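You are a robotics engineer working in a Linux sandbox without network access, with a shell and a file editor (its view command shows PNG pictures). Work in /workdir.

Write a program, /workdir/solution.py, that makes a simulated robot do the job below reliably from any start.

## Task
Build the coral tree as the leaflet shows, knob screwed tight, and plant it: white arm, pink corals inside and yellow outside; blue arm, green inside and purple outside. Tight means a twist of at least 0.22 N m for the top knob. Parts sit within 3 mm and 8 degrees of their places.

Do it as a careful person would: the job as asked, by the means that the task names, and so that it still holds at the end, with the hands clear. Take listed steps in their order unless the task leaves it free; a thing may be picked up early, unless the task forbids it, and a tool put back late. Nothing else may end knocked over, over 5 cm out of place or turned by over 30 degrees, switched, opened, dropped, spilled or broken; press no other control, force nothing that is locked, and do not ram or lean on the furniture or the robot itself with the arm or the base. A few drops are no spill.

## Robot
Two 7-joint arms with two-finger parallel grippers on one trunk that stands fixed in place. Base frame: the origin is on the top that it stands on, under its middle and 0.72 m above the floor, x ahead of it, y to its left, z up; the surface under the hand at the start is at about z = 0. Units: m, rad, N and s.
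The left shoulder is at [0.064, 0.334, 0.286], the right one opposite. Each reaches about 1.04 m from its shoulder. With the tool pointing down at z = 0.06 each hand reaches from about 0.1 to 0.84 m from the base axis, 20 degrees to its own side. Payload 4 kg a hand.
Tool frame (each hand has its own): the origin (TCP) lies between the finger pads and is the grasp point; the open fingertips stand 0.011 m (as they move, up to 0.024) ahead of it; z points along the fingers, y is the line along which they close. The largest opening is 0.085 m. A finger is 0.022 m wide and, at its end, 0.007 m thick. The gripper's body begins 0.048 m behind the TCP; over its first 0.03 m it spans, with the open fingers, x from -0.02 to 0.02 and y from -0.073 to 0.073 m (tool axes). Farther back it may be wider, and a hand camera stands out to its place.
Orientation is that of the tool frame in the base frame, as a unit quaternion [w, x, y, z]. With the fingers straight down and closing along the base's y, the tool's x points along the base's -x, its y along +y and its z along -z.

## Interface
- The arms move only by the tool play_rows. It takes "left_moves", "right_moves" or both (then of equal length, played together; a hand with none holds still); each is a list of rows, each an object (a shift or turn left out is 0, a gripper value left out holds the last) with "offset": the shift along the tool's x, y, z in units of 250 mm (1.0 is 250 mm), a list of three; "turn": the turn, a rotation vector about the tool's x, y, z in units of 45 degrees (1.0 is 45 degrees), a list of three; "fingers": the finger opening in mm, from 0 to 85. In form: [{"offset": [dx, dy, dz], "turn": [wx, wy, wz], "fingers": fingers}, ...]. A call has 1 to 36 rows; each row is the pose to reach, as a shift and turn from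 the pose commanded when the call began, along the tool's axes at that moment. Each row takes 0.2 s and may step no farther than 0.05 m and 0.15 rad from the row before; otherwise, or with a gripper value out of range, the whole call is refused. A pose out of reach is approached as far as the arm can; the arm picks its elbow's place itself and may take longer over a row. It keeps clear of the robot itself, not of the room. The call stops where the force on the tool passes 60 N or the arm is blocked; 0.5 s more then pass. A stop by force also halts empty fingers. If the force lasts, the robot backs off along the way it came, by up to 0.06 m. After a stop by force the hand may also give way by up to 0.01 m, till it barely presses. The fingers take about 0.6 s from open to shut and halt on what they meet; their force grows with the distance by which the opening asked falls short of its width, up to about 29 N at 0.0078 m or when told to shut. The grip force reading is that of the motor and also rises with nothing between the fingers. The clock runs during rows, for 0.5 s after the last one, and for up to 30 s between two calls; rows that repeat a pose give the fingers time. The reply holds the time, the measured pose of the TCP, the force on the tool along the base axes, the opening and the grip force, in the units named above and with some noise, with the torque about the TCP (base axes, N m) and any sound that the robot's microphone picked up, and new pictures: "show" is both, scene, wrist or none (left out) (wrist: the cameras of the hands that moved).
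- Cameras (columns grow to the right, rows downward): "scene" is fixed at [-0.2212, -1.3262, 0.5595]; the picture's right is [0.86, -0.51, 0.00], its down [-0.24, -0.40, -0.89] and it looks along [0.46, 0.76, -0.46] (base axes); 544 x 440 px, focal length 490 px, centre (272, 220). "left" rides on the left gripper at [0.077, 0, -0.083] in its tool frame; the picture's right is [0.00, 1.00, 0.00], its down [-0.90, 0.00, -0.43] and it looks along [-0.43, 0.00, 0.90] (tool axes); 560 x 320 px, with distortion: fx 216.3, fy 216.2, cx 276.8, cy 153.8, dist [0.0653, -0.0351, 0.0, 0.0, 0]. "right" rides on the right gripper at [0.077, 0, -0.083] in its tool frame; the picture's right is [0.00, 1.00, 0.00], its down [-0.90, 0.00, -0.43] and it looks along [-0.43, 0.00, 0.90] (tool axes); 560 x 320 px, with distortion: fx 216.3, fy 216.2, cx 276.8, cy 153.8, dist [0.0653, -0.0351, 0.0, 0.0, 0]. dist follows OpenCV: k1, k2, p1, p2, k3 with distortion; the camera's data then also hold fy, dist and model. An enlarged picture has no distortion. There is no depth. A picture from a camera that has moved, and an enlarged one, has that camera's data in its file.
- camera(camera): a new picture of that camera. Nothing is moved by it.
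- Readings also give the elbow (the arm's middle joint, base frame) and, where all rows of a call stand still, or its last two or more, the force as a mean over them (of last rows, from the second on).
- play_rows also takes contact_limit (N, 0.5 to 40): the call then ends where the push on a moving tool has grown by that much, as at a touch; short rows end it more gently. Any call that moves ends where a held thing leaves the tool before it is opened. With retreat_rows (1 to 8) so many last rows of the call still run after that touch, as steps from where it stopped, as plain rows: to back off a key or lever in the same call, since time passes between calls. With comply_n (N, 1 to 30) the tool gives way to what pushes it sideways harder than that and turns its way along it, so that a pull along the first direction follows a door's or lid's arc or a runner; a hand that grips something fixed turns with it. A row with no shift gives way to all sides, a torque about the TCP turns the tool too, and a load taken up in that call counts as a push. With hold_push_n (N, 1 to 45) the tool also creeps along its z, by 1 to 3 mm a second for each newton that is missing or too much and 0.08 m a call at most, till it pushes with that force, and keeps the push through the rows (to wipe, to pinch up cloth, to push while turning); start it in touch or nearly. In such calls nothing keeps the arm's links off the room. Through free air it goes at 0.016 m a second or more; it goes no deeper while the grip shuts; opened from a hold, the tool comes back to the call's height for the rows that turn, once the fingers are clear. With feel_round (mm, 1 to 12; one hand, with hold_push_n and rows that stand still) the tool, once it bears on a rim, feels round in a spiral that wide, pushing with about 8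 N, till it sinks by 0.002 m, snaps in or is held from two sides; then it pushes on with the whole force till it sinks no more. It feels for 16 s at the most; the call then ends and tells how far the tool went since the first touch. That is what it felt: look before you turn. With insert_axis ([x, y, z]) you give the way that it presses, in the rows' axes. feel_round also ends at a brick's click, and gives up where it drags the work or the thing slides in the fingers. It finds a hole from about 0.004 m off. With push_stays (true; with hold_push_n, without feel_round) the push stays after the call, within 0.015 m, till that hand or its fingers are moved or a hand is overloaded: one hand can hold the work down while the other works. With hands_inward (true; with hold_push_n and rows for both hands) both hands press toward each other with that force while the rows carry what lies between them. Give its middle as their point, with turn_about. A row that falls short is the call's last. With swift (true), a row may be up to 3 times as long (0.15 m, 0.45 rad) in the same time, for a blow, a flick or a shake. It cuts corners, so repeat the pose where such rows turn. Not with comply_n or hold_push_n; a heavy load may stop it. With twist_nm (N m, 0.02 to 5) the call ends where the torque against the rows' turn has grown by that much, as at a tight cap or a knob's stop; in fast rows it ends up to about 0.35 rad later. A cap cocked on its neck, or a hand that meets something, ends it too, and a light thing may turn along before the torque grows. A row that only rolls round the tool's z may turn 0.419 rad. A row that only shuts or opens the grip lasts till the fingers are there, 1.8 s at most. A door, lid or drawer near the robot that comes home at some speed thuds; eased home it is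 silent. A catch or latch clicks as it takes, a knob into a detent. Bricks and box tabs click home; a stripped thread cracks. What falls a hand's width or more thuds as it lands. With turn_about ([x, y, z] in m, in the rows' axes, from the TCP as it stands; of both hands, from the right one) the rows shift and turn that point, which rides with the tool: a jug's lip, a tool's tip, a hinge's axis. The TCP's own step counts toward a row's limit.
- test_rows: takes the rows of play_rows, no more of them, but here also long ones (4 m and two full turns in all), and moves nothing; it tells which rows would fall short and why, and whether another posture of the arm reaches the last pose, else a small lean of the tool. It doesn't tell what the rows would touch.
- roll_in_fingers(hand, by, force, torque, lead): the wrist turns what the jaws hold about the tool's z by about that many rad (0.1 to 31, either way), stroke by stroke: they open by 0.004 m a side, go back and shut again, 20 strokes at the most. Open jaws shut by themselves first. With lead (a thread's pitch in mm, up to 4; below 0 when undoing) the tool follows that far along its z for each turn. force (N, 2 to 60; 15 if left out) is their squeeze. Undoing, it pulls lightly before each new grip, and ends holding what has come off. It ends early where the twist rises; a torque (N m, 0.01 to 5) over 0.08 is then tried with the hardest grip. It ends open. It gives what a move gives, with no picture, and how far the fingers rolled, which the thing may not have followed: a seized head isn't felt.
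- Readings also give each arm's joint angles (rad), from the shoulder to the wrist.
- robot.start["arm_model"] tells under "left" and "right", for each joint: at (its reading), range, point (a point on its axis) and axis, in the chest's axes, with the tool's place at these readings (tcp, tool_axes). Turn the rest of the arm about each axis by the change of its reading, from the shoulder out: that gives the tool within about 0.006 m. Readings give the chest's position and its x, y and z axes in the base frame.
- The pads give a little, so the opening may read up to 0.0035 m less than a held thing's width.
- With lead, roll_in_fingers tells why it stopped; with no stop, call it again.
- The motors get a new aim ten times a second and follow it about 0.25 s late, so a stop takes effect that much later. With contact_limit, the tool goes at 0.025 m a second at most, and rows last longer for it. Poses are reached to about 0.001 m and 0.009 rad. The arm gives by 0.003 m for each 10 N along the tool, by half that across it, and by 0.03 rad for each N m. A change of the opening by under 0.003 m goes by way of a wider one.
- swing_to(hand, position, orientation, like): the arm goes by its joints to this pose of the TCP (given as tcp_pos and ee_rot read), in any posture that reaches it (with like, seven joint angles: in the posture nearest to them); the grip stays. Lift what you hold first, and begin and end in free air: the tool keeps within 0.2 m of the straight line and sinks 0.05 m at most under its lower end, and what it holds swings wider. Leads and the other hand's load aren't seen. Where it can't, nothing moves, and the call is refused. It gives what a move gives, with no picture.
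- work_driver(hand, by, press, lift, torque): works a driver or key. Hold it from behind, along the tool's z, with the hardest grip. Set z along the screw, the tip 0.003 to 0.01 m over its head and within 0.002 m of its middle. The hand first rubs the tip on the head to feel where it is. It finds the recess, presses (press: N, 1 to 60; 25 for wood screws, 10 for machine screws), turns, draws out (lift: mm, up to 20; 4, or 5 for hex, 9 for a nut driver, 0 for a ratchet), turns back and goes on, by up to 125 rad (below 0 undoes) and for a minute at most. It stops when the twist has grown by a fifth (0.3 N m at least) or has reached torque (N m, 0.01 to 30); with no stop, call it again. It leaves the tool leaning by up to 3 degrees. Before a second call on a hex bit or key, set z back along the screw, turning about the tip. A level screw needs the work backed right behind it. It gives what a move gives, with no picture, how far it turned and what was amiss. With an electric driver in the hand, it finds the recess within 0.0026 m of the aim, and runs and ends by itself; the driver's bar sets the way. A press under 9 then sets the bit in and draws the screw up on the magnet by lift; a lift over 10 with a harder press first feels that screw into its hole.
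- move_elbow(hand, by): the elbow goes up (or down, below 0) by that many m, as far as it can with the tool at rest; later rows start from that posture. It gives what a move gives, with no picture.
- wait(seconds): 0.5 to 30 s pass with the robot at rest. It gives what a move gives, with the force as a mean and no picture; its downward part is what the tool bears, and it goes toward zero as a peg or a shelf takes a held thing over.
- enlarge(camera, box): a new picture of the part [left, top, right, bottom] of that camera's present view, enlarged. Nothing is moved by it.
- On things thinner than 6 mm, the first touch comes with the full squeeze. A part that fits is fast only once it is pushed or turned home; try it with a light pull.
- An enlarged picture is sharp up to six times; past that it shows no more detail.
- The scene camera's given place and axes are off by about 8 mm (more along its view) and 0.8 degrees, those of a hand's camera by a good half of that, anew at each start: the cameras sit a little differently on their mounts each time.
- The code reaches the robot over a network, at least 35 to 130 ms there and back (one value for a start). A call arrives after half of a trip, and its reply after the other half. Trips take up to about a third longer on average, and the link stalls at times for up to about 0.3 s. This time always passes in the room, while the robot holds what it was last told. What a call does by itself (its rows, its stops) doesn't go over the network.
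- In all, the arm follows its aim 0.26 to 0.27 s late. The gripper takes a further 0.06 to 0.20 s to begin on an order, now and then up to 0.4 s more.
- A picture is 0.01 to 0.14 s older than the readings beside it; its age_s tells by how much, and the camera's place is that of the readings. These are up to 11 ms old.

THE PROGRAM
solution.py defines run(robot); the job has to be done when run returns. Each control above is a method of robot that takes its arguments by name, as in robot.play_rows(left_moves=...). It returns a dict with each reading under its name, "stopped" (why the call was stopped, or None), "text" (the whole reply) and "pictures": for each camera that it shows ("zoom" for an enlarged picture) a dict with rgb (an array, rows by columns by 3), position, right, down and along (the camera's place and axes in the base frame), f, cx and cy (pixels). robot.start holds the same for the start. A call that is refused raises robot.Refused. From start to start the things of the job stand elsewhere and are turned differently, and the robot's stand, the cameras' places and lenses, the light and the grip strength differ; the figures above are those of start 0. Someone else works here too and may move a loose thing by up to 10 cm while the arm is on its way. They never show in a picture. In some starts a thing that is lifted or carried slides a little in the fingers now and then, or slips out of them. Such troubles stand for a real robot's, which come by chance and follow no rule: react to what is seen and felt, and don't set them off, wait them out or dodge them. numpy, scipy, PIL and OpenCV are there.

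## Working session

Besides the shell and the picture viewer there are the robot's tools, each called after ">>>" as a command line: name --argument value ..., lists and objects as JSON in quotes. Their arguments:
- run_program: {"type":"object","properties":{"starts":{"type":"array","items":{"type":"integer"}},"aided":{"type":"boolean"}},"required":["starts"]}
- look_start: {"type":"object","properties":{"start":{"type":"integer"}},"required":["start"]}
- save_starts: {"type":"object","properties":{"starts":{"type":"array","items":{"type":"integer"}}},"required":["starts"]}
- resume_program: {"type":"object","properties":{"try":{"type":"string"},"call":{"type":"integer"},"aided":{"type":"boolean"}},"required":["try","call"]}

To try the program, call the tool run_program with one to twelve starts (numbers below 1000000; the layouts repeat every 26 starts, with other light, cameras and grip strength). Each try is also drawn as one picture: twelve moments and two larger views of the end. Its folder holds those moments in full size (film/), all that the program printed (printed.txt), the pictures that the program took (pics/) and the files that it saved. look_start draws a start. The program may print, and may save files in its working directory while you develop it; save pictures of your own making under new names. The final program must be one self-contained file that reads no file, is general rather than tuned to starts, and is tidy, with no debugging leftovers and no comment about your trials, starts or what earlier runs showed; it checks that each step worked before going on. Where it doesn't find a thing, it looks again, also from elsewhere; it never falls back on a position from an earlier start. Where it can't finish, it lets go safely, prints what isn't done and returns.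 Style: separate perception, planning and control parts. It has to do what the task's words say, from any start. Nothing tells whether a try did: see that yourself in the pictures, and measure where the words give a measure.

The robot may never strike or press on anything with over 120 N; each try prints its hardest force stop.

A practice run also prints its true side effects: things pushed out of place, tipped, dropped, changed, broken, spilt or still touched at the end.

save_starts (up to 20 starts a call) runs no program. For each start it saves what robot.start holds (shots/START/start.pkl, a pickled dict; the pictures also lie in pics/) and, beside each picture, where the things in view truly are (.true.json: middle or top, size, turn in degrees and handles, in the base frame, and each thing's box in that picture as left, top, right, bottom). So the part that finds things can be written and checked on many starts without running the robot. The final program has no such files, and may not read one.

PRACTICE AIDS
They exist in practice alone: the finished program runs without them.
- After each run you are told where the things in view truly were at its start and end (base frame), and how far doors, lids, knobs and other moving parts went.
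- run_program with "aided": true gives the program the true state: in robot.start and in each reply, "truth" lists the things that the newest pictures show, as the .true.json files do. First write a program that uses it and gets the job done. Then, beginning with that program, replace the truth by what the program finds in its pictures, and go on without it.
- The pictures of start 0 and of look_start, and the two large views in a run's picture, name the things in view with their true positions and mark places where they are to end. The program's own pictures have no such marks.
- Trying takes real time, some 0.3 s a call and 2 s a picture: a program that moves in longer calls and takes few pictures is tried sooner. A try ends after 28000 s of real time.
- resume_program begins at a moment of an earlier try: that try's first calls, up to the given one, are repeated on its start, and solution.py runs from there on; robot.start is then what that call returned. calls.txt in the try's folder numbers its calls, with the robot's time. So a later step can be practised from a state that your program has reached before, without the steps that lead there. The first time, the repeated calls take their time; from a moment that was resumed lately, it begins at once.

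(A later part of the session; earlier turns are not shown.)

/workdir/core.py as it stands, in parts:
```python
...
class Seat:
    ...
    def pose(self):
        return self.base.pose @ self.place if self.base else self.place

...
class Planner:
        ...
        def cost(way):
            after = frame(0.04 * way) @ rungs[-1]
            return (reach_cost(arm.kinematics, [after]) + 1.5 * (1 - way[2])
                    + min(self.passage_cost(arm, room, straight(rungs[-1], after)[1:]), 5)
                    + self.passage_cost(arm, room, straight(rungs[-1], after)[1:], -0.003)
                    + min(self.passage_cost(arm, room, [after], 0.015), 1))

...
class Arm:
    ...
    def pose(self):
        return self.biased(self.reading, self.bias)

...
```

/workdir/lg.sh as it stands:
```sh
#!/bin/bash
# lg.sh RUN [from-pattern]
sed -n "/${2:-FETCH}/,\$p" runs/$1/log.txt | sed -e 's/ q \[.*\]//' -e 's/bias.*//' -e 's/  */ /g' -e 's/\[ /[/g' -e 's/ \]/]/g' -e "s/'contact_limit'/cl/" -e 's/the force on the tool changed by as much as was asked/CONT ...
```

>>> run_program --starts '[6,9,10,12]' --aided true

```text
start 6: the program ran to its end; ended at 1170 s after 500 calls; force stops 0; side effects: none; picture: runs/018_start6/film.png
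truly, at the start (base frame, m): ballast weight middle [0.113, 0.022, 0.008], turned -71.0 degrees; ballast weight middle [0.415, 0.075, 0.008], turned -112.0 degrees; long collar middle [0.136, -0.28, 0.025], turned -111.0 degrees; white arm middle [0.37, -0.48, 0.006], turned 0.0 degrees; long collar middle [0.249, -0.326, 0.025], turned -63.0 degrees; blue arm middle [0.285, -0.409, 0.006], turned 4.0 degrees; short collar middle [0.378, -0.267, 0.013], turned -107.0 degrees; number tag middle [0.36, -0.328, 0.004], turned -91.0 degrees; pink coral middle [0.19, 0.201, 0.033], turned -102.0 degrees; pink coral middle [0.307, 0.233, 0.033], turned -52.0 degrees; yellow coral middle [0.36, 0.221, 0.041], turned -102.0 degrees; yellow coral middle [0.242, 0.189, 0.041], turned -52.0 degrees; green coral middle [0.201, 0.255, 0.029], turned -102.0 degrees; green coral middle [0.295, 0.178, 0.029], turned -52.0 degrees; purple coral middle [0.254, 0.244, 0.037], turned -102.0 degrees; purple coral middle [0.348, 0.166, 0.037], turned -52.0 degrees
truly, at the end (base frame, m): ballast weight middle [0.297, -0.044, 0.02], turned 89.0 degrees; ballast weight middle [0.295, -0.188, 0.02], turned -91.0 degrees; long collar middle [0.296, -0.116, 0.037], turned -91.0 degrees; white arm middle [0.296, -0.117, 0.068], turned 89.0 degrees; long collar middle [0.296, -0.116, 0.099], turned -1.0 degrees; blue arm middle [0.296, -0.117, 0.13], turned -1.0 degrees; short collar middle [0.296, -0.116, 0.148], turned -91.0 degrees; number tag middle [0.297, -0.116, 0.165], turned -91.0 degrees; pink coral middle [0.294, -0.197, 0.083], turned -17.0 degrees; pink coral middle [0.297, -0.037, 0.083], turned 30.0 degrees; yellow coral middle [0.293, -0.247, 0.09], turned 118.0 degrees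; yellow coral middle [0.297, 0.014, 0.091], turned 180.0 degrees; green coral middle [0.357, -0.118, 0.141], turned -104.0 degrees; green coral middle [0.237, -0.116, 0.141], turned -46.0 degrees; purple coral middle [0.186, -0.115, 0.148], turned -105.0 degrees; purple coral middle [0.407, -0.12, 0.148], turned -49.0 degrees
Trying again, as the long collar does not go into its place.
Trying again, as the arm fell short.
Trying again, as the purple coral does not go into its place.
Trying again, as the purple coral is no longer where it was.
sim 1170 s, real 1032 s, 500 calls, 114 pictures

start 9: the program ran to its end; ended at 995 s after 439 calls; force stops 0; side effects: none; picture: runs/018_start9/film.png
truly, at the start (base frame, m): ballast weight middle [0.217, -0.318, 0.008], turned -111.0 degrees; ballast weight middle [0.386, -0.305, 0.008], turned -53.0 degrees; white arm middle [0.332, -0.902, 0.006], turned -3.0 degrees; long collar middle [0.211, -0.708, 0.025], turned -114.0 degrees; blue arm middle [0.26, -0.821, 0.006], turned -1.0 degrees; short collar middle [0.333, -0.767, 0.013], turned -80.0 degrees; number tag middle [0.404, -0.655, 0.004], turned -87.0 degrees; pink coral middle [0.134, -0.213, 0.033], turned -75.0 degrees; pink coral middle [0.224, -0.132, 0.033], turned -25.0 degrees; yellow coral middle [0.276, -0.118, 0.041], turned -75.0 degrees; yellow coral middle [0.186, -0.2, 0.041], turned -25.0 degrees; green coral middle [0.119, -0.159, 0.029], turned -75.0 degrees; green coral middle [0.238, -0.186, 0.029], turned -25.0 degrees; purple coral middle [0.172, -0.146, 0.037], turned -75.0 degrees; purple coral middle [0.291, -0.172, 0.037], turned -25.0 degrees; top knob middle [0.395, -0.443, 0.018], turned -108.0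 degrees
truly, at the end (base frame, m): ballast weight middle [0.29, -0.448, 0.02], turned -90.0 degrees; ballast weight middle [0.29, -0.593, 0.02], turned 90.0 degrees; white arm middle [0.291, -0.521, 0.068], turned 90.0 degrees; long collar middle [0.291, -0.521, 0.099], turned -90.0 degrees; blue arm middle [0.29, -0.52, 0.13], turned 180.0 degrees; short collar middle [0.29, -0.521, 0.148], turned -90.0 degrees; number tag middle [0.29, -0.521, 0.165], turned -90.0 degrees; pink coral middle [0.29, -0.601, 0.083], turned 170.0 degrees; pink coral middle [0.291, -0.441, 0.083], turned 16.0 degrees; yellow coral middle [0.29, -0.391, 0.091], turned -120.0 degrees; yellow coral middle [0.291, -0.651, 0.09], turned 165.0 degrees; green coral middle [0.23, -0.521, 0.141], turned 119.0 degrees; green coral middle [0.349, -0.521, 0.141], turned -60.0 degrees; purple coral middle [0.179, -0.519, 0.148], turned 93.0 degrees; purple coral middle [0.4, -0.522, 0.149], turned -29.0 degrees; top knob middle [0.29, -0.521, 0.186], turned 156.0 degrees
Trying again, as the top knob is no longer where it was.
sim 995 s, real 844 s, 439 calls, 96 pictures

start 10: the program ran to its end; ended at 978 s after 388 calls; force stops 0; side effects: none; picture: runs/018_start10/film.png
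truly, at the start (base frame, m): ballast weight middle [0.118, -0.049, 0.008], turned -62.0 degrees; ballast weight middle [0.43, 0.064, 0.008], turned -80.0 degrees; long collar middle [0.206, -0.26, 0.025], turned -73.0 degrees; white arm middle [0.365, -0.548, 0.006], turned 11.0 degrees; long collar middle [0.239, -0.352, 0.025], turned -99.0 degrees; blue arm middle [0.279, -0.463, 0.006], turned 0.0 degrees; short collar middle [0.445, -0.298, 0.013], turned -120.0 degrees; number tag middle [0.422, -0.375, 0.004], turned -77.0 degrees; pink coral middle [0.3, 0.168, 0.033], turned -92.0 degrees; pink coral middle [0.409, 0.221, 0.033], turned -42.0 degrees; yellow coral middle [0.463, 0.219, 0.041], turned -92.0 degrees; yellow coral middle [0.354, 0.166, 0.041], turned -42.0 degrees; green coral middle [0.301, 0.224, 0.029], turned -92.0 degrees; green coral middle [0.408, 0.165, 0.029], turned -42.0 degrees; purple coral middle [0.355, 0.222, 0.037], turned -92.0 degrees; purple coral middle [0.462, 0.163, 0.037], turned -42.0 degrees
truly, at the end (base frame, m): ballast weight middle [0.34, -0.099, 0.02], turned 90.0 degrees; ballast weight middle [0.34, -0.242, 0.02], turned -91.0 degrees; long collar middle [0.34, -0.17, 0.037], turned -90.0 degrees; white arm middle [0.34, -0.17, 0.068], turned 90.0 degrees; long collar middle [0.34, -0.171, 0.099], turned -91.0 degrees; blue arm middle [0.34, -0.171, 0.13], turned -1.0 degrees; short collar middle [0.34, -0.171, 0.148], turned -91.0 degrees; number tag middle [0.34, -0.171, 0.165], turned -1.0 degrees; pink coral middle [0.339, -0.251, 0.083], turned -32.0 degrees; pink coral middle [0.341, -0.09, 0.083], turned 33.0 degrees; yellow coral middle [0.339, -0.3, 0.091], turned 119.0 degrees; yellow coral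 middle [0.341, -0.041, 0.091], turned -159.0 degrees; green coral middle [0.401, -0.171, 0.141], turned -106.0 degrees; green coral middle [0.28, -0.171, 0.141], turned -46.0 degrees; purple coral middle [0.45, -0.172, 0.148], turned -121.0 degrees; purple coral middle [0.23, -0.171, 0.148], turned -56.0 degrees
sim 978 s, real 830 s, 388 calls, 86 pictures

start 12: the program ran to its end; ended at 1221 s after 546 calls; force stops 0; side effects: none; picture: runs/018_start12/film.png
truly, at the start (base frame, m): ballast weight middle [0.197, -0.32, 0.008], turned -83.0 degrees; ballast weight middle [0.427, -0.311, 0.008], turned -94.0 degrees; long collar middle [0.178, -0.623, 0.025], turned -123.0 degrees; white arm middle [0.403, -0.906, 0.006], turned 3.0 degrees; long collar middle [0.299, -0.683, 0.025], turned -101.0 degrees; blue arm middle [0.386, -0.804, 0.006], turned 6.0 degrees; short collar middle [0.399, -0.645, 0.013], turned -94.0 degrees; number tag middle [0.417, -0.721, 0.004], turned -104.0 degrees; pink coral middle [0.316, -0.204, 0.033], turned -93.0 degrees; pink coral middle [0.427, -0.153, 0.033], turned -43.0 degrees; yellow coral middle [0.481, -0.155, 0.041], turned -93.0 degrees; yellow coral middle [0.37, -0.206, 0.041], turned -43.0 degrees; green coral middle [0.319, -0.148, 0.029], turned -93.0 degrees; green coral middle [0.424, -0.209, 0.029], turned -43.0 degrees; purple coral middle [0.373, -0.151, 0.037], turned -93.0 degrees; purple coral middle [0.479, -0.211, 0.037], turned -43.0 degrees
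truly, at the end (base frame, m): ballast weight middle [0.291, -0.454, 0.02], turned 90.0 degrees; ballast weight middle [0.29, -0.599, 0.02], turned -90.0 degrees; white arm middle [0.29, -0.526, 0.068], turned 91.0 degrees; long collar middle [0.29, -0.526, 0.099], turned -89.0 degrees; blue arm middle [0.29, -0.526, 0.13], turned 179.0 degrees; short collar middle [0.29, -0.526, 0.148], turned -91.0 degrees; number tag middle [0.29, -0.526, 0.165], turned -91.0 degrees; pink coral middle [0.288, -0.446, 0.083], turned -28.0 degrees; pink coral middle [0.292, -0.606, 0.083], turned -122.0 degrees; yellow coral middle [0.293, -0.656, 0.091], turned 121.0 degrees; yellow coral middle [0.288, -0.396, 0.091], turned 3.0 degrees; green coral middle [0.231, -0.525, 0.141], turned -106.0 degrees; green coral middle [0.349, -0.527, 0.141], turned 153.0 degrees; purple coral middle [0.18, -0.523, 0.148], turned -166.0 degrees; purple coral middle [0.4, -0.529, 0.148], turned -115.0 degrees; top knob middle [0.29, -0.526, 0.186], turned -160.0 degrees
Trying again, as the long collar does not go into its place.
Trying again, as the long collar does not go into its place.
Trying again, as the arm fell short.
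sim 1221 s, real 1059 s, 546 calls, 131 pictures
```

```bash
cd /workdir; grep -h -A12 -m1 "roll_in" runs/018_start9/log.txt | sed -e "s/('left_[a-z_]*', [^)]*), //g" -e 's/ q \[.*\]//' | cut -c1-420; for s in 6 10 12; do grep -h "roll_in" runs/018_start$s/log.txt | cut -c1-200 | sed "s/'roll_in.*//"; grep -h twist_nm runs/018_start$s/log.txt | sed -e 's/ q \[.*\]//' | cut -c1-260; done
```

```text
 506.2    text: ['fingers rolled: 16.057', 'strokes: 6', 'roll_in_fingers', ('left_mean force', [-0.19, 0.17, 0.05]), ('right_tcp_pos', [0.2902, -0.5213, 0.2045]), ('right_force', [0.4, -0.2, -0.2]), ('right_mean force', [-0.05, -0.18, -0.1]), ('right_torque', [-0.01, -0.03, 0.06]), ('right_opening', 0.0537), ('right_grasp_force', 0.0)]
 567.7    text: ['fingers rolled: 12.566', 'strokes: 5', 'roll_in_fingers', ('left_mean force', [-0.15, 0.18, 0.12]), ('right_tcp_pos', [0.2898, -0.5197, 0.2025]), ('right_force', [0.4, 0.1, -0.3]), ('right_mean force', [0.07, -0.58, -0.07]), ('right_torque', [-0.01, -0.02, -0.01]), ('right_opening', 0.0534), ('right_grasp_force', 0.0)]
 622.1    text: ['fingers rolled: 8.744', 'strokes: 5', 'stopped: the twist at the wrist rose to the torque asked for', 'roll_in_fingers', ('left_mean force', [-0.03, 0.14, -0.15]), ('right_tcp_pos', [0.2899, -0.5208, 0.2009]), ('right_force', [-0.8, -0.2, 0.3]), ('right_mean force', [0.12, 0.1, 0.02]), ('right_torque', [-0.02, 0.0, 0.01]), ('right_opening', 0.0534), ('right_grasp_force', 0.2)]
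 623.1    text: ['wait', ('left_mean force', [-0.1, 0.27, 0.16]), ('right_tcp_pos', [0.2899, -0.5208, 0.2009]), ('right_force', [-0.3, -0.2, -0.7]), ('right_mean force', [-0.16, -0.04, 0.16]), ('right_torque', [0.02, -0.01, 0.04]), ('right_opening', 0.0534), ('right_grasp_force', 0.0)]
 624.1    text: ['wait', ('left_mean force', [0.05, -0.15, -0.11]), ('right_tcp_pos', [0.2898, -0.5208, 0.2009]), ('right_force', [-0.7, -0.1, -0.2]), ('right_mean force', [-0.05, 0.3, -0.12]), ('right_torque', [0.02, -0.04, -0.01]), ('right_opening', 0.0534), ('right_grasp_force', 0.0)]
 625.2    text: ['wait', ('left_mean force', [0.11, 0.05, 0.26]), ('right_tcp_pos', [0.2899, -0.5208, 0.2009]), ('right_force', [0.2, 0.4, 0.5]), ('right_mean force', [0.02, 0.37, 0.08]), ('right_torque', [-0.02, -0.01, -0.01]), ('right_opening', 0.0534), ('right_grasp_force', 0.1)]
 626.2    text: ['wait', ('left_mean force', [0.14, 0.04, -0.26]), ('right_tcp_pos', [0.2899, -0.5208, 0.2009]), ('right_force', [0.4, 0.3, -0.2]), ('right_mean force', [0.14, -0.17, -0.02]), ('right_torque', [0.01, 0.02, 0.01]), ('right_opening', 0.0534), ('right_grasp_force', 0.0)]
 627.4   play 1  #241 r [ 289.9 -521.2  201.3] yaw -138.5 lean 179.6 err [0. 0. 0.] F [ 0.  -0.6 -0.1] M [-0.02 -0.03  0.04] op 35.6 
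 629.8   play 36 {'twist_nm': 0.33} #242 r [ 289.9 -521.2  201.3] yaw -139.0 lean 179.6 err [0. 0. 0.] F [ 1.  -0.1 -0.2] M [-0.01 -0.04  0.  ] op 35.6 stopped in row 8 (right hand): the torque grew by the amount asked; the commanded pose is now the measured one
 630.9    text: ['wait', ('left_mean force', [0.2, 0.07, -0.16]), ('right_tcp_pos', [0.2899, -0.5208, 0.2009]), ('right_force', [0.5, -0.3, 0.8]), ('right_mean force', [0.1, -0.16, 0.29]), ('right_torque', [0.04, 0.02, 0.02]), ('right_opening', 0.0356), ('right_grasp_force', 23.8)]
 631.9    text: ['wait', ('left_mean force', [-0.05, 0.02, 0.16]), ('right_tcp_pos', [0.2899, -0.5208, 0.2009]), ('right_force', [0.2, 0.1, 0.5]), ('right_mean force', [-0.08, 0.05, 0.09]), ('right_torque', [0.07, 0.02, -0.02]), ('right_opening', 0.0356), ('right_grasp_force', 23.3)]
 633.0    text: ['wait', ('left_mean force', [0.08, -0.04, -0.35]), ('right_tcp_pos', [0.2899, -0.5208, 0.2009]), ('right_force', [0.4, 0.0, -0.3]), ('right_mean force', [0.01, -0.02, -0.05]), ('right_torque', [0.0, 0.0, -0.04]), ('right_opening', 0.0356), ('right_grasp_force', 23.4)]
 634.1    text: ['wait', ('left_mean force', [-0.13, -0.32, 0.17]), ('right_tcp_pos', [0.2899, -0.5208, 0.2009]), ('right_force', [-0.5, -0.3, 0.6]), ('right_mean force', [-0.06, -0.11, 0.27]), ('right_torque', [-0.04, 0.03, 0.01]), ('right_opening', 0.0356), ('right_grasp_force', 24.1)]
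 615.9    text: ['fingers rolled: 13.788', 'strokes: 5', 
 675.4    text: ['fingers rolled: 12.566', 'strokes: 5', 
 742.7    text: ['fingers rolled: 11.432', 'strokes: 6', 'stopped: the twist at the wrist rose to the torque asked for', 
 750.4   play 36 {'twist_nm': 0.33} #285 r [ 290.2 -119.2  200.6] yaw -5.9 lean 179.4 err [0.  0.  0.1] F [0.7 1.2 0.7] M [-0.03  0.    0.02] op 35.6 stopped in row 8 (right hand): the torque grew by the amount asked; the commanded pose is now the measured one
 530.5    text: ['fingers rolled: 15.708', 'strokes: 6', 
 590.6    text: ['fingers rolled: 12.566', 'strokes: 5', 
 654.8    text: ['fingers rolled: 9.46', 'strokes: 6', 'stopped: the twist at the wrist rose to the torque asked for', 
 673.2   play 36 {'twist_nm': 0.33} #224 r [ 339.1 -170.9  199.7] yaw 19.4 lean 179.7 err [-0.1 -0.2  0.2] F [-1.9  0.8  0.1] M [0.07 0.13 0.27] op 35.2 
 839.1    text: ['fingers rolled: 16.406', 'strokes: 6', 
 900.1    text: ['fingers rolled: 12.566', 'strokes: 5', 
 955.6    text: ['fingers rolled: 8.744', 'strokes: 5', 'stopped: the twist at the wrist rose to the torque asked for', 
 965.0   play 36 {'twist_nm': 0.33} #377 r [ 289.8 -526.3  200. ] yaw -129.5 lean 179.6 err [0. 0. 0.] F [ 0.4 -1.1  1.6] M [ 0.01 -0.01  0.01] op 35.8 stopped in row 12 (right hand): the torque grew by the amount asked; the commanded pose is now the measured 
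```

```bash
cd /workdir; ./lg.sh 018_start6 "FETCH long" 170 | head -48
```

```text
 205.3 FETCH long collar left tilt 62 off 6 gap 11 cost 1.93 (pick 0.00) from [136.8 -280. 0.] yaw 69.8 lean 0.0 to [289.5 -120.2 12.] yaw 90.1 lean 0.0
 206.7 play 1 #87 l [288.7 -45.8 115.2] yaw 90.2 lean 168.0 err [-0.2 0.2 0.4] F [-0.5 -0.3 -0.1] M [-0.01 0.02 -0.01] op 51.9 
 213.3 swing #88 l [163.2 -274.7 274.7] yaw -109.9 lean 118.0 err [0.4 -0.1 -0.1] F [-0.7 0.9 -0.2] M [0.03 -0.02 -0.03] op 51.9 
 214.7 play 4 #89 l [163.8 -273.6 154.9] yaw -109.9 lean 118.0 err [1. 1. 0.1] F [-0.3 -0.2 -0.5] M [-0.01 0.01 0.02] op 51.9 
 215.7 play 2 #90 l [139.7 -273.9 122.8] yaw -109.8 lean 118.0 err [0.9 0.7 0.] F [0.2 0.1 0.2] M [-0.02 0.01 -0.01] op 51.9 
 215.7 pic 24 build/carry_out/_fetch/fetch 
 215.7 seen long collar update q 0.85 sight 0.82 col 0.91 d [-1.22 -1.05 0.] tool [0.65 0.79 1.24] rot [-0.22 -0. 0.12]
 216.8 play 2 #92 l [138.2 -275.3 123.1] yaw -110.0 lean 117.9 err [0.6 0.3 0.3] F [0.2 -0.4 0.3] M [0. -0.01 0.] op 51.9 
 220.6 play 16 {cl: 5} #93 l [138. -275. 42.1] yaw -109.9 lean 117.9 err [0.4 0.6 -0.7] F [-0.8 0.6 0.] M [-0.02 0.04 -0.02] op 51.9 
 220.6 pic 25 build/carry_out/_fetch/fetch 
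 220.6 seen long collar fetch q 0.66 sight 0.93 col 0.85 d [0.38 0.55 0.] tool [-0.3 -0.17 -0.57] rot [0.22 0. -0.12]
 222.4 play 1 #95 l [137.9 -274.9 42.3] yaw -110.2 lean 118.0 err [0.2 0.5 -0.7] F [0.8 -0.3 0.2] M [0.02 0. 0.01] op 30.1 
 223.6 play 3 #96 l [138.5 -274.5 61.9] yaw -110.1 lean 118.0 err [0.6 0.4 -0.4] F [0.5 -0.5 -0.5] M [0.04 0. 0.01] op 30.1 
 224.8 play 3 #97 l [137.5 -275.2 122.5] yaw -110.2 lean 118.0 err [-0.1 0.4 -0.3] F [-0.4 0.1 -0.3] M [0.01 0.01 0.03] op 30.1 
 227.1 swing #98 l [289.1 -112.9 302.4] yaw -90.2 lean 118.0 err [-0.4 0.7 0.1] F [-0.3 -0.1 0.2] M [0. 0.02 -0.02] op 30.1 
 228.1 play 2 #99 l [289.9 -113.1 261.9] yaw -90.0 lean 117.9 err [0.4 0.5 -0.4] F [0. -0.2 -0.6] M [0. 0. -0.02] op 30.1 
 228.1 pic 26 run/build/carry_out/deliver 
 229.2 play 2 #101 l [289.8 -113.3 262.9] yaw -90.0 lean 118.1 err [0.3 0.3 0.6] F [0. 0.3 -0.7] M [0.05 0. 0.] op 30.1 
 230.8 play 5 {cl: 8} #102 l [289.9 -113.5 239.2] yaw -90.2 lean 118.0 err [0.4 0.1 -0.1] F [-0.6 -0.2 0.] M [-0.01 0.01 0.01] op 30.1 
 235.2 play 19 {cl: 8} #103 l [289.3 -114.2 200.9] yaw -90.2 lean 118.0 err [-0.2 -0.6 -0.4] F [0.3 -1.5 0.3] M [-0.11 0.05 0.01] op 30.1 
 241.3 play 28 {cl: 8} #104 l [289. -114.3 64.8] yaw -90.0 lean 118.0 err [-0.5 -0.7 0.5] F [0.4 -3.6 0.7] M [0.01 0.02 0.02] op 30.1 
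 242.9 play 5 {cl: 8} #105 l [289.3 -114. 55.4] yaw -90.1 lean 118.1 err [-0.2 -0.4 0.8] F [0.4 -3.7 0.4] M [0. 0.01 0.02] op 30.1 
 244.3 play 1 #106 l [289.5 -112.5 54.] yaw -90.0 lean 118.0 err [0. 1.1 -0.6] F [-0.2 -0.2 0.6] M [-0.01 0.05 0.] op 42.3 
 246.9 play 10 #107 l [289.4 -111.9 261.3] yaw -90.2 lean 118.0 err [-0.1 0.6 -0.7] F [-0.6 -0.9 0.5] M [-0.01 -0.01 -0.01] op 42.3 
 246.9 pic 27 ild/carry_out/deliver/let_go 
 246.9 FETCH white arm right tilt -12 off 68 gap 11 cost 2.96 (pick 0.32) from [370.3 -480.1 0.] yaw 0.1 lean 0.0 to [289.5 -120.2 62.] yaw 90.1 lean 0.0
 249.0 play 1 #109 r [178.5 -584.1 450.] yaw -65.0 lean 179.9 err [0.2 -0.2 0.] F [0.4 0.7 0.] M [-0.02 -0.02 0.02] op 58.3 
 250.0 play 2 #110 l [289.5 -111.3 300.2] yaw -90.0 lean 117.9 err [-0.2 0.5 -0.8] F [-0.6 -0.1 0.1] M [0.01 0. -0.03] op 42.3 
 261.2 swing #111 l [178.8 584. 449.5] yaw 64.7 lean 179.8 err [0.4 0.4 -0.5] F [-0.5 0.2 1.] M [-0.01 -0.04 0.] op 42.3 
 264.2 swing #112 r [438.3 -479.9 106.3] yaw 0.1 lean 168.0 err [0.1 0.1 -0.3] F [0.6 0.3 -0.5] M [0. 0. 0.] op 58.3 
 264.2 pic 28 build/carry_out/_fetch/fetch 
 264.2 seen white arm update q 0.96 sight 0.96 col 1.00 d [-0.07 0. 0.] tool [-0.07 -0. 0.01] rot [-0. 0. -0.01]
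 265.4 play 2 #114 r [438.1 -480. 106.6] yaw 0.2 lean 167.9 err [0. -0. 0.] F [1.1 -0.7 1.2] M [-0.01 0.03 0.02] op 58.3 
 269.4 play 17 {cl: 5} #115 r [437.8 -480. 26.2] yaw 0.2 lean 167.9 err [-0.3 -0. -0.4] F [0.1 -0.6 -0.7] M [0. 0.02 -0.02] op 58.3 
 269.4 pic 29 build/carry_out/_fetch/fetch 
 269.4 seen white arm fetch q 0.93 sight 0.86 col 0.96 d [0.44 0.27 0.] tool [0.43 -0.27 -0.09] rot [-0.01 0. -0.06]
 271.2 play 1 #117 r [438.1 -479.7 26.] yaw 0.1 lean 167.9 err [-0.3 0.1 -0.5] F [0.2 0.1 -0.5] M [0. -0.1 0.04] op 35.9 
 272.4 play 3 #118 r [438. -479.6 45.6] yaw 0.1 lean 168.1 err [-0.1 0.1 -0.4] F [0. 0.3 -1.7] M [-0.01 -0.09 0.] op 35.9 
 273.6 play 3 #119 r [438.2 -480.6 106.8] yaw 0.1 lean 168.1 err [0.1 -0.6 0.2] F [-0.4 -0.6 -2.3] M [0.02 -0.12 0.] op 35.9 
 275.1 play 4 #120 r [438.1 -481.2 187.] yaw 0.1 lean 168.1 err [-0.1 -0.6 0.2] F [-0.2 0.2 -1.1] M [0.01 -0.12 0.02] op 35.9 
 279.1 swing #121 r [289.4 -52.4 245.5] yaw 90.1 lean 168.2 err [0.1 -0.1 -0.5] F [-0.5 0.3 -1.3] M [0.1 0.01 -0.02] op 35.9 
 279.1 pic 30 run/build/carry_out/deliver 
 279.1 seen white arm deliver q 0.86 sight 0.54 col 0.90 d [-0. 0.37 -0.09] tool [0.38 0. 0.01] rot [0. -0.13 0.]
 280.3 play 2 #123 r [289.4 -52.1 246.2] yaw 90.0 lean 168.1 err [0. 0.6 -0.1] F [-1. 0.3 -2.1] M [0.12 -0.01 0.02] op 35.9 
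 281.9 play 5 {cl: 8} #124 r [289.5 -52.4 223.5] yaw 90.0 lean 168.1 err [0.1 0.3 0.2] F [1.2 0.3 -1.8] M [0.15 -0.04 -0.02] op 35.9 
 286.5 play 20 {cl: 8} #125 r [289.8 -52.3 185.4] yaw 90.1 lean 168.1 err [0.4 0.4 0.1] F [1.2 0.2 -0.9] M [0.1 -0.02 0.05] op 35.9 
 290.7 play 18 {cl: 8} #126 r [289.6 -52.1 98.7] yaw 90.1 lean 168.0 err [0.2 0.6 0.4] F [-0.4 0.7 -0.5] M [0.14 -0.03 0.08] op 35.9 
 292.2 play 5 {cl: 8} #127 r [289.6 -52.1 88.7] yaw 90.1 lean 167.9 err [0.2 0.6 0.1] F [1.3 0.6 -2.2] M [0.04 0.04 0.] op 35.9 
```

```bash
cd /workdir; cat > ev.sh <<'E'
#!/bin/bash
# ev.sh RUN : only the notable lines
./lg.sh $1 FETCH 330 | grep -E "FETCH|!!|DROP|stopped|feel_round|went since|fell short|candidates" | grep -v -E "roll_in|twist_nm" | sed -e 's/err \[[^]]*\] //' -e 's/; the commanded pose.*//' -e 's/ lean [0-9.]*//g' -e "s/'hold_push_n': 8, //" -e "s/, 'insert_axis.*}/}/" -e 's/ cost.*from/ from/' | cut -c1-${2:-200}
E
chmod +x ev.sh; sed -i "s/cut -c1-\${3:-200}/sed -e \"s\/, 'insert_axis[^}]*}\/}\/\" | cut -c1-\${3:-200}/" lg.sh; ./ev.sh 018_start6; echo; ./ev.sh 018_start12 | head -48
```

```text
 49.2 FETCH ballast weight left tilt -12 off -0 gap 11 from [415.2 74. 0.] yaw -22.0 to [290.5 -192.3 12.] yaw -0.0
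 139.0 FETCH ballast weight left tilt -22 off 4 gap 11 from [113.1 21. 0.] yaw 19.0 to [220. 81.7 0.] yaw -15.0
 174.0 FETCH ballast weight left tilt -12 off -0 gap 11 from [220. 81.7 0.] yaw -15.0 to [288.9 -49.2 12.] yaw -179.6
 205.3 FETCH long collar left tilt 62 off 6 gap 11 from [136.8 -280. 0.] yaw 69.8 to [289.5 -120.2 12.] yaw 90.1
 246.9 FETCH white arm right tilt -12 off 68 gap 11 from [370.3 -480.1 0.] yaw 0.1 to [289.5 -120.2 62.] yaw 90.1
 295.6 FETCH long collar right tilt -48 off -0 gap 11 from [248.9 -326.1 0.] yaw 27.3 to [289.5 -120.2 74.] yaw 90.1
 327.1 candidates stand 0.2s [(0.82, '[290.3 -119.5 0.] yaw 90.1'), (0.4, '[290.5 -173. 0.] yaw 90.2')]
 329.7 candidates stand 0.1s []
 331.2 candidates stand 0.2s [(0.79, '[290. -119.9 0.] yaw 90.2')]
 350.0 candidates stand 0.2s [(0.82, '[290.2 -119.6 0.] yaw 90.2'), (0.4, '[290.3 -173.2 0.] yaw 90.2')]
 352.6 candidates stand 0.2s []
 354.2 candidates stand 0.2s [(0.8, '[289.9 -120.1 0.] yaw 89.9')]
 373.4 candidates stand 0.2s [(0.83, '[290.1 -119.6 0.] yaw 90.2'), (0.37, '[290.4 -176.3 0.] yaw 90.2')]
 375.9 candidates stand 0.1s []
 377.4 candidates stand 0.2s [(0.79, '[290.1 -119.8 0.] yaw 90.0')]
 409.6 FETCH long collar right tilt 48 off -0 gap 11 from [159.6 40.4 0.] yaw 104.8 to [290.1 -119.8 74.] yaw 90.0
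 441.0 FETCH blue arm right tilt -12 off 33 gap 11 from [285.9 -409.4 0.] yaw 4.2 to [290.1 -119.8 124.] yaw 0.0
 476.9 FETCH short collar right tilt -0 off -0 gap 11 from [378.3 -267.5 0.] yaw 73.5 to [290.9 -119.7 136.] yaw 90.0
 506.7 FETCH number tag right tilt -0 off -0 gap 11 from [360.7 -328.4 0.] yaw 89.1 to [290.6 -119.6 161.] yaw 90.0
 533.0 FETCH top knob right tilt -0 off -0 gap 11 from [406.1 -14.2 0.] yaw 24.4 to [290.1 -119.9 174.] yaw 29.9
 760.2 FETCH pink coral right tilt -22 off 2 gap 11 from [190.2 200.8 22.] yaw 167.8 to [289.5 -199.9 74.] yaw -105.0
 798.6 FETCH pink coral right tilt -12 off -2 gap 11 from [307.3 233.6 22.] yaw 167.2 to [289.8 -40. 74.] yaw -105.0
 828.1 FETCH yellow coral right tilt -0 off -0 gap 11 from [359.4 222.5 22.] yaw 167.8 to [290.7 -249.8 74.] yaw 15.1
 858.5 FETCH yellow coral right tilt 12 off 1 gap 11 from [243.2 189.8 22.] yaw 167.8 to [289.4 10.1 74.] yaw 45.0
 889.2 FETCH green coral right tilt -0 off -0 gap 11 from [297.8 179.5 22.] yaw 168.2 to [230.4 -119. 136.] yaw 179.7
 916.8 FETCH green coral right tilt -0 off -0 gap 11 from [203.2 256.9 22.] yaw 168.3 to [350.7 -119.8 136.] yaw 164.9
 939.2 play 4 {cl: 8} #404 r [350.9 -119.7 177.7] yaw 0.1 F [0. 0.1 -0.8] M [-0.01 0.06 0.03] op 27.1 stopped in row 4 (right hand): CONTACT
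 957.8 text: ['the right tool went since the first touch: [0.0061, 0.0019, -0.0002]']
 957.8 play 2 {'feel_round': 5.0} #405 r [355.8 -117.6 160.1] yaw 0.2 F [-1.2 7.5 7.1] M [0.11 0.12 -0.02] op 27.1 the arm fell short
 961.3 play 5 #407 r [355.1 -122.3 236.2] yaw -0.4 F [0.1 0.3 0.7] M [0.03 -0.03 0.01] op 39.1 the arm fell short
 964.9 FETCH purple coral right tilt -0 off -0 gap 11 from [347.9 167.8 22.] yaw 168.1 to [180.7 -119.5 136.] yaw 165.0
 987.5 play 4 {cl: 8} #423 r [181.2 -114.7 178.1] yaw -1.1 F [0.6 -0.5 0.8] M [-0.02 0.04 -0.02] op 27.7 stopped in row 4 (right hand): CONTACT
1004.7 text: ['the right tool went since the first touch: [-0.0025, -0.0051, -0.0006]']
1004.7 play 2 {'feel_round': 5.0} #424 r [178.7 -119.5 177.6] yaw -1.1 F [2.4 -2.8 8.4] M [-0.1 -0.05 -0.01] op 26.9 
1010.4 play 4 {cl: 8} #429 r [179.2 -114.4 177.5] yaw -1.2 F [-0.2 0.3 0.9] M [-0.03 0. 0.] op 26.9 stopped in row 4 (right hand): CONTACT
1027.5 text: ['the right tool went since the first touch: [-0.0022, -0.0059, -0.0001]']
1027.5 play 2 {'feel_round': 7.0} #430 r [177. -120.1 177.2] yaw -1.1 F [2.2 -1. 7.2] M [0.01 -0.07 -0.02] op 26.9 the arm fell short
1033.2 play 4 {cl: 8} #435 r [179.2 -115.8 177.3] yaw -1.1 F [-0.3 -0.1 0.6] M [-0.01 0.02 0.] op 26.9 stopped in row 4 (right hand): CONTACT
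1050.4 text: ['the right tool went since the first touch: [-0.0023, -0.0057, 0.0]']
1050.4 play 2 {'feel_round': 10.0} #436 r [176.9 -121.4 177.1] yaw -1.1 F [2.8 -1.3 8.] M [-0.03 -0.07 0.] op 26.9 the arm fell short
1060.3 play 4 {cl: 8} #442 r [362.4 223.8 65.6] yaw 5.8 F [-0.4 -0.1 0.2] M [0.01 0. -0.01] op 26.9 stopped in row 4 (right hand): CONTACT
1065.5 text: ['the right tool went since the first touch: [0.0017, -0.0038, -0.0174]']
1065.5 play 2 {'feel_round': 5.0} #443 r [364. 220.1 48.] yaw 5.8 F [0.8 -0.7 0.9] M [-0.05 0.01 -0.01] op 26.9 stopped in row 2 (right hand): it sank and bears again, or is held from two sides
1068.3 FETCH purple coral right tilt -0 off -0 gap 11 from [362.6 223.4 22.] yaw 171.1 to [181.1 -114.1 136.] yaw 164.0
1075.1 candidates tray 0.2s [(1.22, '[275.7 209.2 0.] yaw 167.0'), (0.69, '[321.9 198.5 0.] yaw 166.9'), (0.43, '[235.5 218.5 0.] yaw 167.0')]
1078.2 candidates tray 0.2s [(1.12, '[276.3 209.3 0.] yaw 167.1'), (0.61, '[326.8 197.8 0.] yaw 166.9'), (0.34, '[235.7 218.5 0.] yaw 167.3')]
1078.2 FETCH purple coral right tilt -0 off -0 gap 11 from [256.3 242.6 22.] yaw 167.1 to [181.1 -114.1 136.] yaw 164.0
1098.7 play 4 {cl: 8} #469 r [181.1 -114. 177.8] yaw -1.3 F [0. -0.3 1.3] M [0.02 0.01 -0.04] op 28.6 stopped in row 4 (right hand): CONTACT
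1104.4 text: ['the right tool went since the first touch: [0.0036, -0.0006, -0.0179]']
1104.4 play 2 {'feel_round': 5.0} #470 r [185. -114.5 159.9] yaw -1.4 F [0. -0.7 0.7] M [-0.01 0.01 -0.01] op 28.6 stopped in row 2 (right hand): it sank and bears again, or is held from two sides
1107.2 FETCH purple coral right tilt -0 off -0 gap 11 from [358.6 218.2 22.] yaw 166.3 to [401.4 -118.4 136.] yaw 148.9
1128.1 play 4 {cl: 8} #487 r [401.7 -118.6 177.9] yaw -1.1 F [-0.6 -0.7 1.1] M [-0.01 -0.01 -0.03] op 28.1 stopped in row 4 (right hand): CONTACT
1145.2 text: ['the right tool went since the first touch: [0.0055, -0.0015, -0.0008]']
1145.2 play 2 {'feel_round': 5.0} #488 r [407.4 -120.1 176.9] yaw -1.1 F [1.7 3.7 6.4] M [0.12 -0.03 -0.02] op 28.1 
1150.9 play 4 {cl: 8} #493 r [404.7 -121.3 177.2] yaw -1.3 F [-1. 0.3 1.3] M [-0.01 0.01 -0.01] op 28.1 stopped in row 4 (right hand): CONTACT
1159.7 text: ['the right tool went since the first touch: [0.0046, 0.0019, -0.0173]']
1159.7 play 2 {'feel_round': 7.0} #494 r [409.7 -119.3 159.8] yaw -1.8 F [-0.3 0. 0.3] M [0.06 0. 0.02] op 27.4 stopped in row 2 (right hand): it sank and bears again, or is held from two sides

 59.3 FETCH ballast weight right tilt -0 off 0 gap 11 from [428. -311.6 0.] yaw 175.6 to [140. -729.9 0.] yaw 75.0
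 102.0 play 5 {cl: 8} #35 r [139.9 -730.4 27.6] yaw 74.9 F [-1.1 0.5 -2.4] M [0.06 -0.04 0.] op 48.1 stopped in row 5 (right hand): CONTACT
 104.5 FETCH ballast weight right tilt -12 off 0 gap 11 from [140. -729.9 0.] yaw 75.0 to [290.3 -591.7 12.] yaw 179.9
 140.4 FETCH ballast weight right tilt -22 off 4 gap 11 from [197.1 -319.7 0.] yaw 6.9 to [100. -709.9 0.] yaw 15.0
 176.7 FETCH ballast weight right tilt -0 off -0 gap 11 from [100. -709.9 0.] yaw 15.0 to [290. -448. 12.] yaw -179.8
 207.8 FETCH long collar right tilt -48 off -8 gap 11 from [178.5 -622.3 0.] yaw 57.4 to [290.2 -519. 12.] yaw -180.0
 242.0 candidates stand 0.3s [(0.93, '[291.2 -519.6 0.] yaw 89.7'), (0.41, '[291.5 -454.5 0.] yaw 89.8'), (0.41, '[290.9 -582.3 0.] yaw 89.7')]
 244.6 candidates stand 0.1s []
 246.2 candidates stand 0.2s [(0.9, '[290.6 -519.6 0.] yaw 90.1'), (0.41, '[290.6 -593.1 0.] yaw 89.8')]
 265.0 candidates stand 0.3s [(0.92, '[290.8 -519.3 0.] yaw 89.7'), (0.42, '[290.5 -581. 0.] yaw 89.5'), (0.41, '[291.4 -454. 0.] yaw 89.7')]
 267.6 candidates stand 0.1s []
 269.1 candidates stand 0.2s [(0.91, '[290.6 -519.4 0.] yaw 89.8')]
 287.3 candidates stand 0.3s [(0.93, '[291.1 -519.8 0.] yaw 89.7'), (0.44, '[291.1 -581.6 0.] yaw 89.9'), (0.43, '[291.6 -454.3 0.] yaw 89.7')]
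 289.9 candidates stand 0.1s []
 291.4 candidates stand 0.2s [(0.93, '[290.7 -519.4 0.] yaw 89.7')]
 322.6 FETCH long collar right tilt -48 off -8 gap 11 from [139.3 -629. 0.] yaw 135.2 to [290.7 -519.4 12.] yaw 179.7
 354.1 candidates stand 0.2s [(0.92, '[291. -519.5 0.] yaw 89.8'), (0.42, '[291.4 -454.3 0.] yaw 89.8'), (0.42, '[290.8 -581.1 0.] yaw 89.7')]
 356.7 candidates stand 0.1s []
 358.2 candidates stand 0.2s [(0.9, '[290.5 -519.6 0.] yaw 90.0'), (0.41, '[290.7 -590.3 0.] yaw 90.3')]
 377.1 candidates stand 0.2s [(0.92, '[290.9 -519.3 0.] yaw 89.7'), (0.42, '[290.6 -581.2 0.] yaw 89.4'), (0.41, '[291.4 -453.6 0.] yaw 89.8')]
 379.6 candidates stand 0.2s []
 381.1 candidates stand 0.2s [(0.91, '[290.7 -519.5 0.] yaw 89.8')]
 399.3 candidates stand 0.2s [(0.94, '[291.1 -519.3 0.] yaw 89.8'), (0.44, '[290.9 -581.5 0.] yaw 89.7'), (0.42, '[291.5 -453.9 0.] yaw 89.8')]
 401.9 candidates stand 0.2s []
 403.5 candidates stand 0.2s [(0.91, '[290.7 -519.7 0.] yaw 89.9')]
 434.4 FETCH long collar right tilt -48 off -8 gap 11 from [139.8 -629.7 0.] yaw 135.1 to [289.8 -520.3 12.] yaw -180.0
 465.4 candidates stand 0.2s [(0.92, '[290.9 -519.3 0.] yaw 89.7'), (0.43, '[291.4 -453.8 0.] yaw 89.8'), (0.42, '[290.7 -581.3 0.] yaw 89.6')]
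 467.9 candidates stand 0.2s []
 469.5 candidates stand 0.2s [(0.92, '[290.4 -519.6 0.] yaw 90.1'), (0.42, '[290.8 -589.1 0.] yaw 90.3')]
 488.4 candidates stand 0.2s [(0.92, '[291. -519.4 0.] yaw 89.8'), (0.43, '[290.9 -581. 0.] yaw 89.7'), (0.43, '[291.4 -453.8 0.] yaw 89.9')]
 491.1 candidates stand 0.2s []
 492.8 candidates stand 0.2s [(0.89, '[290.5 -519.7 0.] yaw 89.8')]
 509.2 play 20 {cl: 8} #226 r [299.3 -519. 214.5] yaw 2.0 F [0.7 -0.6 0.3] M [-0.01 -0.02 0.] op 30.0 stopped in row 18 (right hand): CONTACT
 518.4 text: ['the right tool went since the first touch: [0.0006, -0.0004, -0.0503]']
 518.4 play 2 {'feel_round': 10.0} #227 r [299.9 -519.1 163.9] yaw 0.2 F [-0.6 0.1 -0.3] M [0. -0.01 0.] op 30.0 the arm fell short
 528.5 FETCH long collar right tilt -12 off -0 gap 11 from [299.1 -682.3 0.] yaw 78.4 to [200. -729.9 0.] yaw 60.0
 562.3 FETCH white arm right tilt -22 off -35 gap 11 from [402.8 -905.4 0.] yaw 2.4 to [290.6 -519.3 62.] yaw 92.0
 602.7 FETCH long collar right tilt -48 off -8 gap 11 from [200. -729.9 0.] yaw 60.0 to [290.6 -519.3 74.] yaw 92.0
 624.8 play 20 {cl: 8} #286 r [296.3 -528.4 212.3] yaw -86.4 F [0.2 -0.1 0.5] M [0.01 0.02 0.] op 29.7 stopped in row 19 (right hand): CONTACT
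 636.8 text: ['the right tool went since the first touch: [-0.0058, 0.0002, -0.0709]']
 636.8 play 2 {'feel_round': 5.0} #287 r [290.8 -528.2 141.5] yaw -89.5 F [-0.3 0.8 -0.6] M [-0.02 -0.01 0.03] op 29.7 the arm fell short
 643.6 FETCH blue arm right tilt -12 off -33 gap 11 from [385.8 -803. 0.] yaw 5.9 to [295.8 -519.4 124.] yaw -176.4
 681.6 FETCH short collar right tilt -0 off 0 gap 11 from [399.1 -644.7 0.] yaw -3.2 to [292.5 -519.4 136.] yaw -0.1
 708.2 play 5 {cl: 8} #331 r [290.9 -519.6 167.8] yaw -0.1 F [0.2 -0.8 1.] M [-0.02 -0.01 0.01] op 30.0 stopped in row 5 (right hand): CONTACT
 725.3 text: ['the right tool went since the first touch: [-0.0015, -0.0061, 0.0]']
 725.3 play 2 {'feel_round': 5.0} #332 r [289.2 -525.6 167.7] yaw -0.0 F [8.8 -0.1 7.5] M [0.02 0.01 -0.02] op 30.0 the arm fell short
 728.2 play 5 #334 r [284.7 -523.7 247.9] yaw 0.1 F [0. 0.4 -0.2] M [-0.04 -0.02 0.03] op 41.9 the arm fell short
 728.2 FETCH number tag right tilt -0 off -0 gap 11 from [416.8 -720.7 0.] yaw 76.3 to [291.7 -519. 161.] yaw 89.9
```

```bash
cd /workdir; for s in 6 9 10 12; do echo == $s; grep -B1 -E "seen stand" runs/018_start$s/log.txt | grep -E "pic |seen stand" | sed -e 's/  */ /g' -e 's/tool \[[^]]*\]//' -e 's/bias.*//' | awk '/pic/{p=$3} /seen stand/{print p, $6,$8,$10,$12,$13,$14}' | tr '\n' '|'; echo;  done; for s in 6 9 10 12; do echo == $s; grep -B1 -E "seen tray" runs/018_start$s/log.txt | grep -E "pic |seen tray" | sed -e 's/  */ /g' -e 's/tool \[[^]]*\]//' -e 's/bias.*//' | awk '/pic/{p=$3} /seen tray/{print p, $6,$8,$10,$12,$13,$14}' | tr '\n' '|'; echo;  done
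```

```text
== 6
14 0.74 0.38 0.90 [-1.15 -0.92 0.|22 0.83 0.33 0.98 [0.14 0.99 0.|34 0.42 0.21 0.00 [0.28 0.82 0.|38 0.47 0.21 0.00 [-0.06 0.41 0.|42 0.45 0.21 0.00 [0.14 0.82 0.|42 0.97 0.30 0.98 [0.79 0.04 0.|59 0.95 0.69 0.99 [-0.28 0.14 0.|63 0.97 0.51 0.97 [-0.46 -0.26 0.|67 0.97 0.52 0.98 [ 0.41 -0.04|
== 9
9 0.84 0.36 0.90 [ 0.27 -0.68|17 0.90 0.26 1.00 [0.55 0.85 0.|21 0.86 0.26 1.00 [-0.32 -1.43 0.|21 0.96 0.44 0.96 [-0.67 1.09 0.|37 0.92 0.67 0.93 [-0.09 -0.43 0.|41 0.92 0.55 0.93 [-0.21 0.67 0.|51 0.93 0.62 0.82 [ 0.99 -0.9|
== 10
9 0.88 0.35 0.95 [ 0.46 -0.66|18 0.64 0.39 0.19 [-1.25 6.38 0.|22 0.78 0.38 0.81 [-0.97 -0.08 0.|34 0.66 0.23 0.94 [ 0.59 -1.87|34 0.98 0.29 0.85 [1.21 0.75 0.|42 0.93 0.65 0.90 [-0.49 -0.16 0.|46 0.97 0.47 0.87 [-0.1 0.53 0.|50 0.96 0.51 0.87 [-0.15 -0.08 0.|
== 12
14 0.86 0.36 0.91 [-0.18 -0.28 0.|22 0.98 0.26 1.00 [-0.03 1.02 0.|26 0.52 0.21 0.00 [ 0.58 -0.23|30 0.45 0.26 0.00 [0.87 0.44 0.|34 0.53 0.21 0.00 [0.64 0.18 0.|43 0.50 0.21 0.00 [0.7 0.17 0.|47 0.54 0.21 0.00 [0.27 0.34 0.|51 0.56 0.21 0.00 [0.74 0.35 0.|57 0.81 0.64 0.89 [-0.95 -0.61 0.|60 0.46 0.21 0.00 [1.25 1.07 0.|64 0.41 0.28 0.09 [0.25 0.65 0.|68 0.43 0.27 0.53 [0.1 0.45 0.|80 0.60 0.31 0.89 [ 5.25 -0.1|80 0.93 0.32 0.75 [-3.31 -0.07 0.|88 0.91 0.68 0.95 [-0.85 0.44 0.|91 0.86 0.56 0.92 [-0.63 -6.59 0.|95 0.86 0.63 0.95 [-0.01 0.01 0.|
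== 6
70 0.67 0.66 0.89 [-0.46 1.21 0.|74 0.78 0.72 0.84 [-0.44 -0.03 0.|78 0.49 0.70 0.85 [ 1.16 -0.79|82 0.74 0.70 0.83 [1.62 0.92 0.|86 0.62 0.77 0.67 [-0.27 0.69 0.|90 0.62 0.56 0.82 [-2.46 -1.27 0.|94 0.66 0.70 0.61 [6.28 0.77 0.|99 0.51 0.42 0.78 [-2.46 -4.28 0.|101 0.30 0.52 0.81 [-5.73 -0.54 0.|104 0.65 0.66 0.76 [-3.09 0.96 0.|108 0.82 0.57 0.72 [ 5.88 -3.36|
== 9
54 0.65 0.72 0.73 [-0.12 -0.47 0.|63 0.92 0.40 0.84 [-0.49 -0.5 0.|65 0.88 0.43 0.96 [-1.1 2.01 0.|67 0.63 0.72 0.70 [ 1.74 -1.33|71 0.71 0.78 0.70 [ 0.9 -0.52|75 0.70 0.36 0.95 [ 2.34 -1.15|79 0.61 0.86 0.75 [0.02 0.21 0.|83 0.55 0.35 0.72 [-1.63 -1.05 0.|87 0.60 0.71 0.78 [ 6.36 -3.|91 0.71 0.71 0.75 [-6.52 1.47 0.|
== 10
53 0.67 0.62 0.92 [ 2.64 -0.71|57 0.41 0.72 0.69 [-5.81 0.7 0.|61 0.69 0.60 0.75 [3.39 3.54 0.|65 0.72 0.59 0.93 [ 1.65 -3.94|69 0.67 0.78 0.70 [-1.36 -0.89 0.|73 0.70 0.51 0.94 [-2.61 -2.01 0.|77 0.72 0.60 0.68 [5.4 1.56 0.|81 0.73 0.72 0.83 [-2.5 -2.67 0.|
== 12
98 0.78 0.71 0.69 [-2.73 0.5 0.|102 0.76 0.31 0.94 [ 0.05 -0.36|106 0.55 0.57 0.86 [1.47 0.31 0.|110 0.81 0.71 0.97 [1.89 0.76 0.|114 0.78 0.58 0.98 [ 0.74 -0.28|118 0.79 0.57 0.96 [-3.1 -0.82 0.|122 0.66 0.93 0.63 [2.05 0.77 0.|126 0.49 0.86 0.95 [ 1.36 -2.47|
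```

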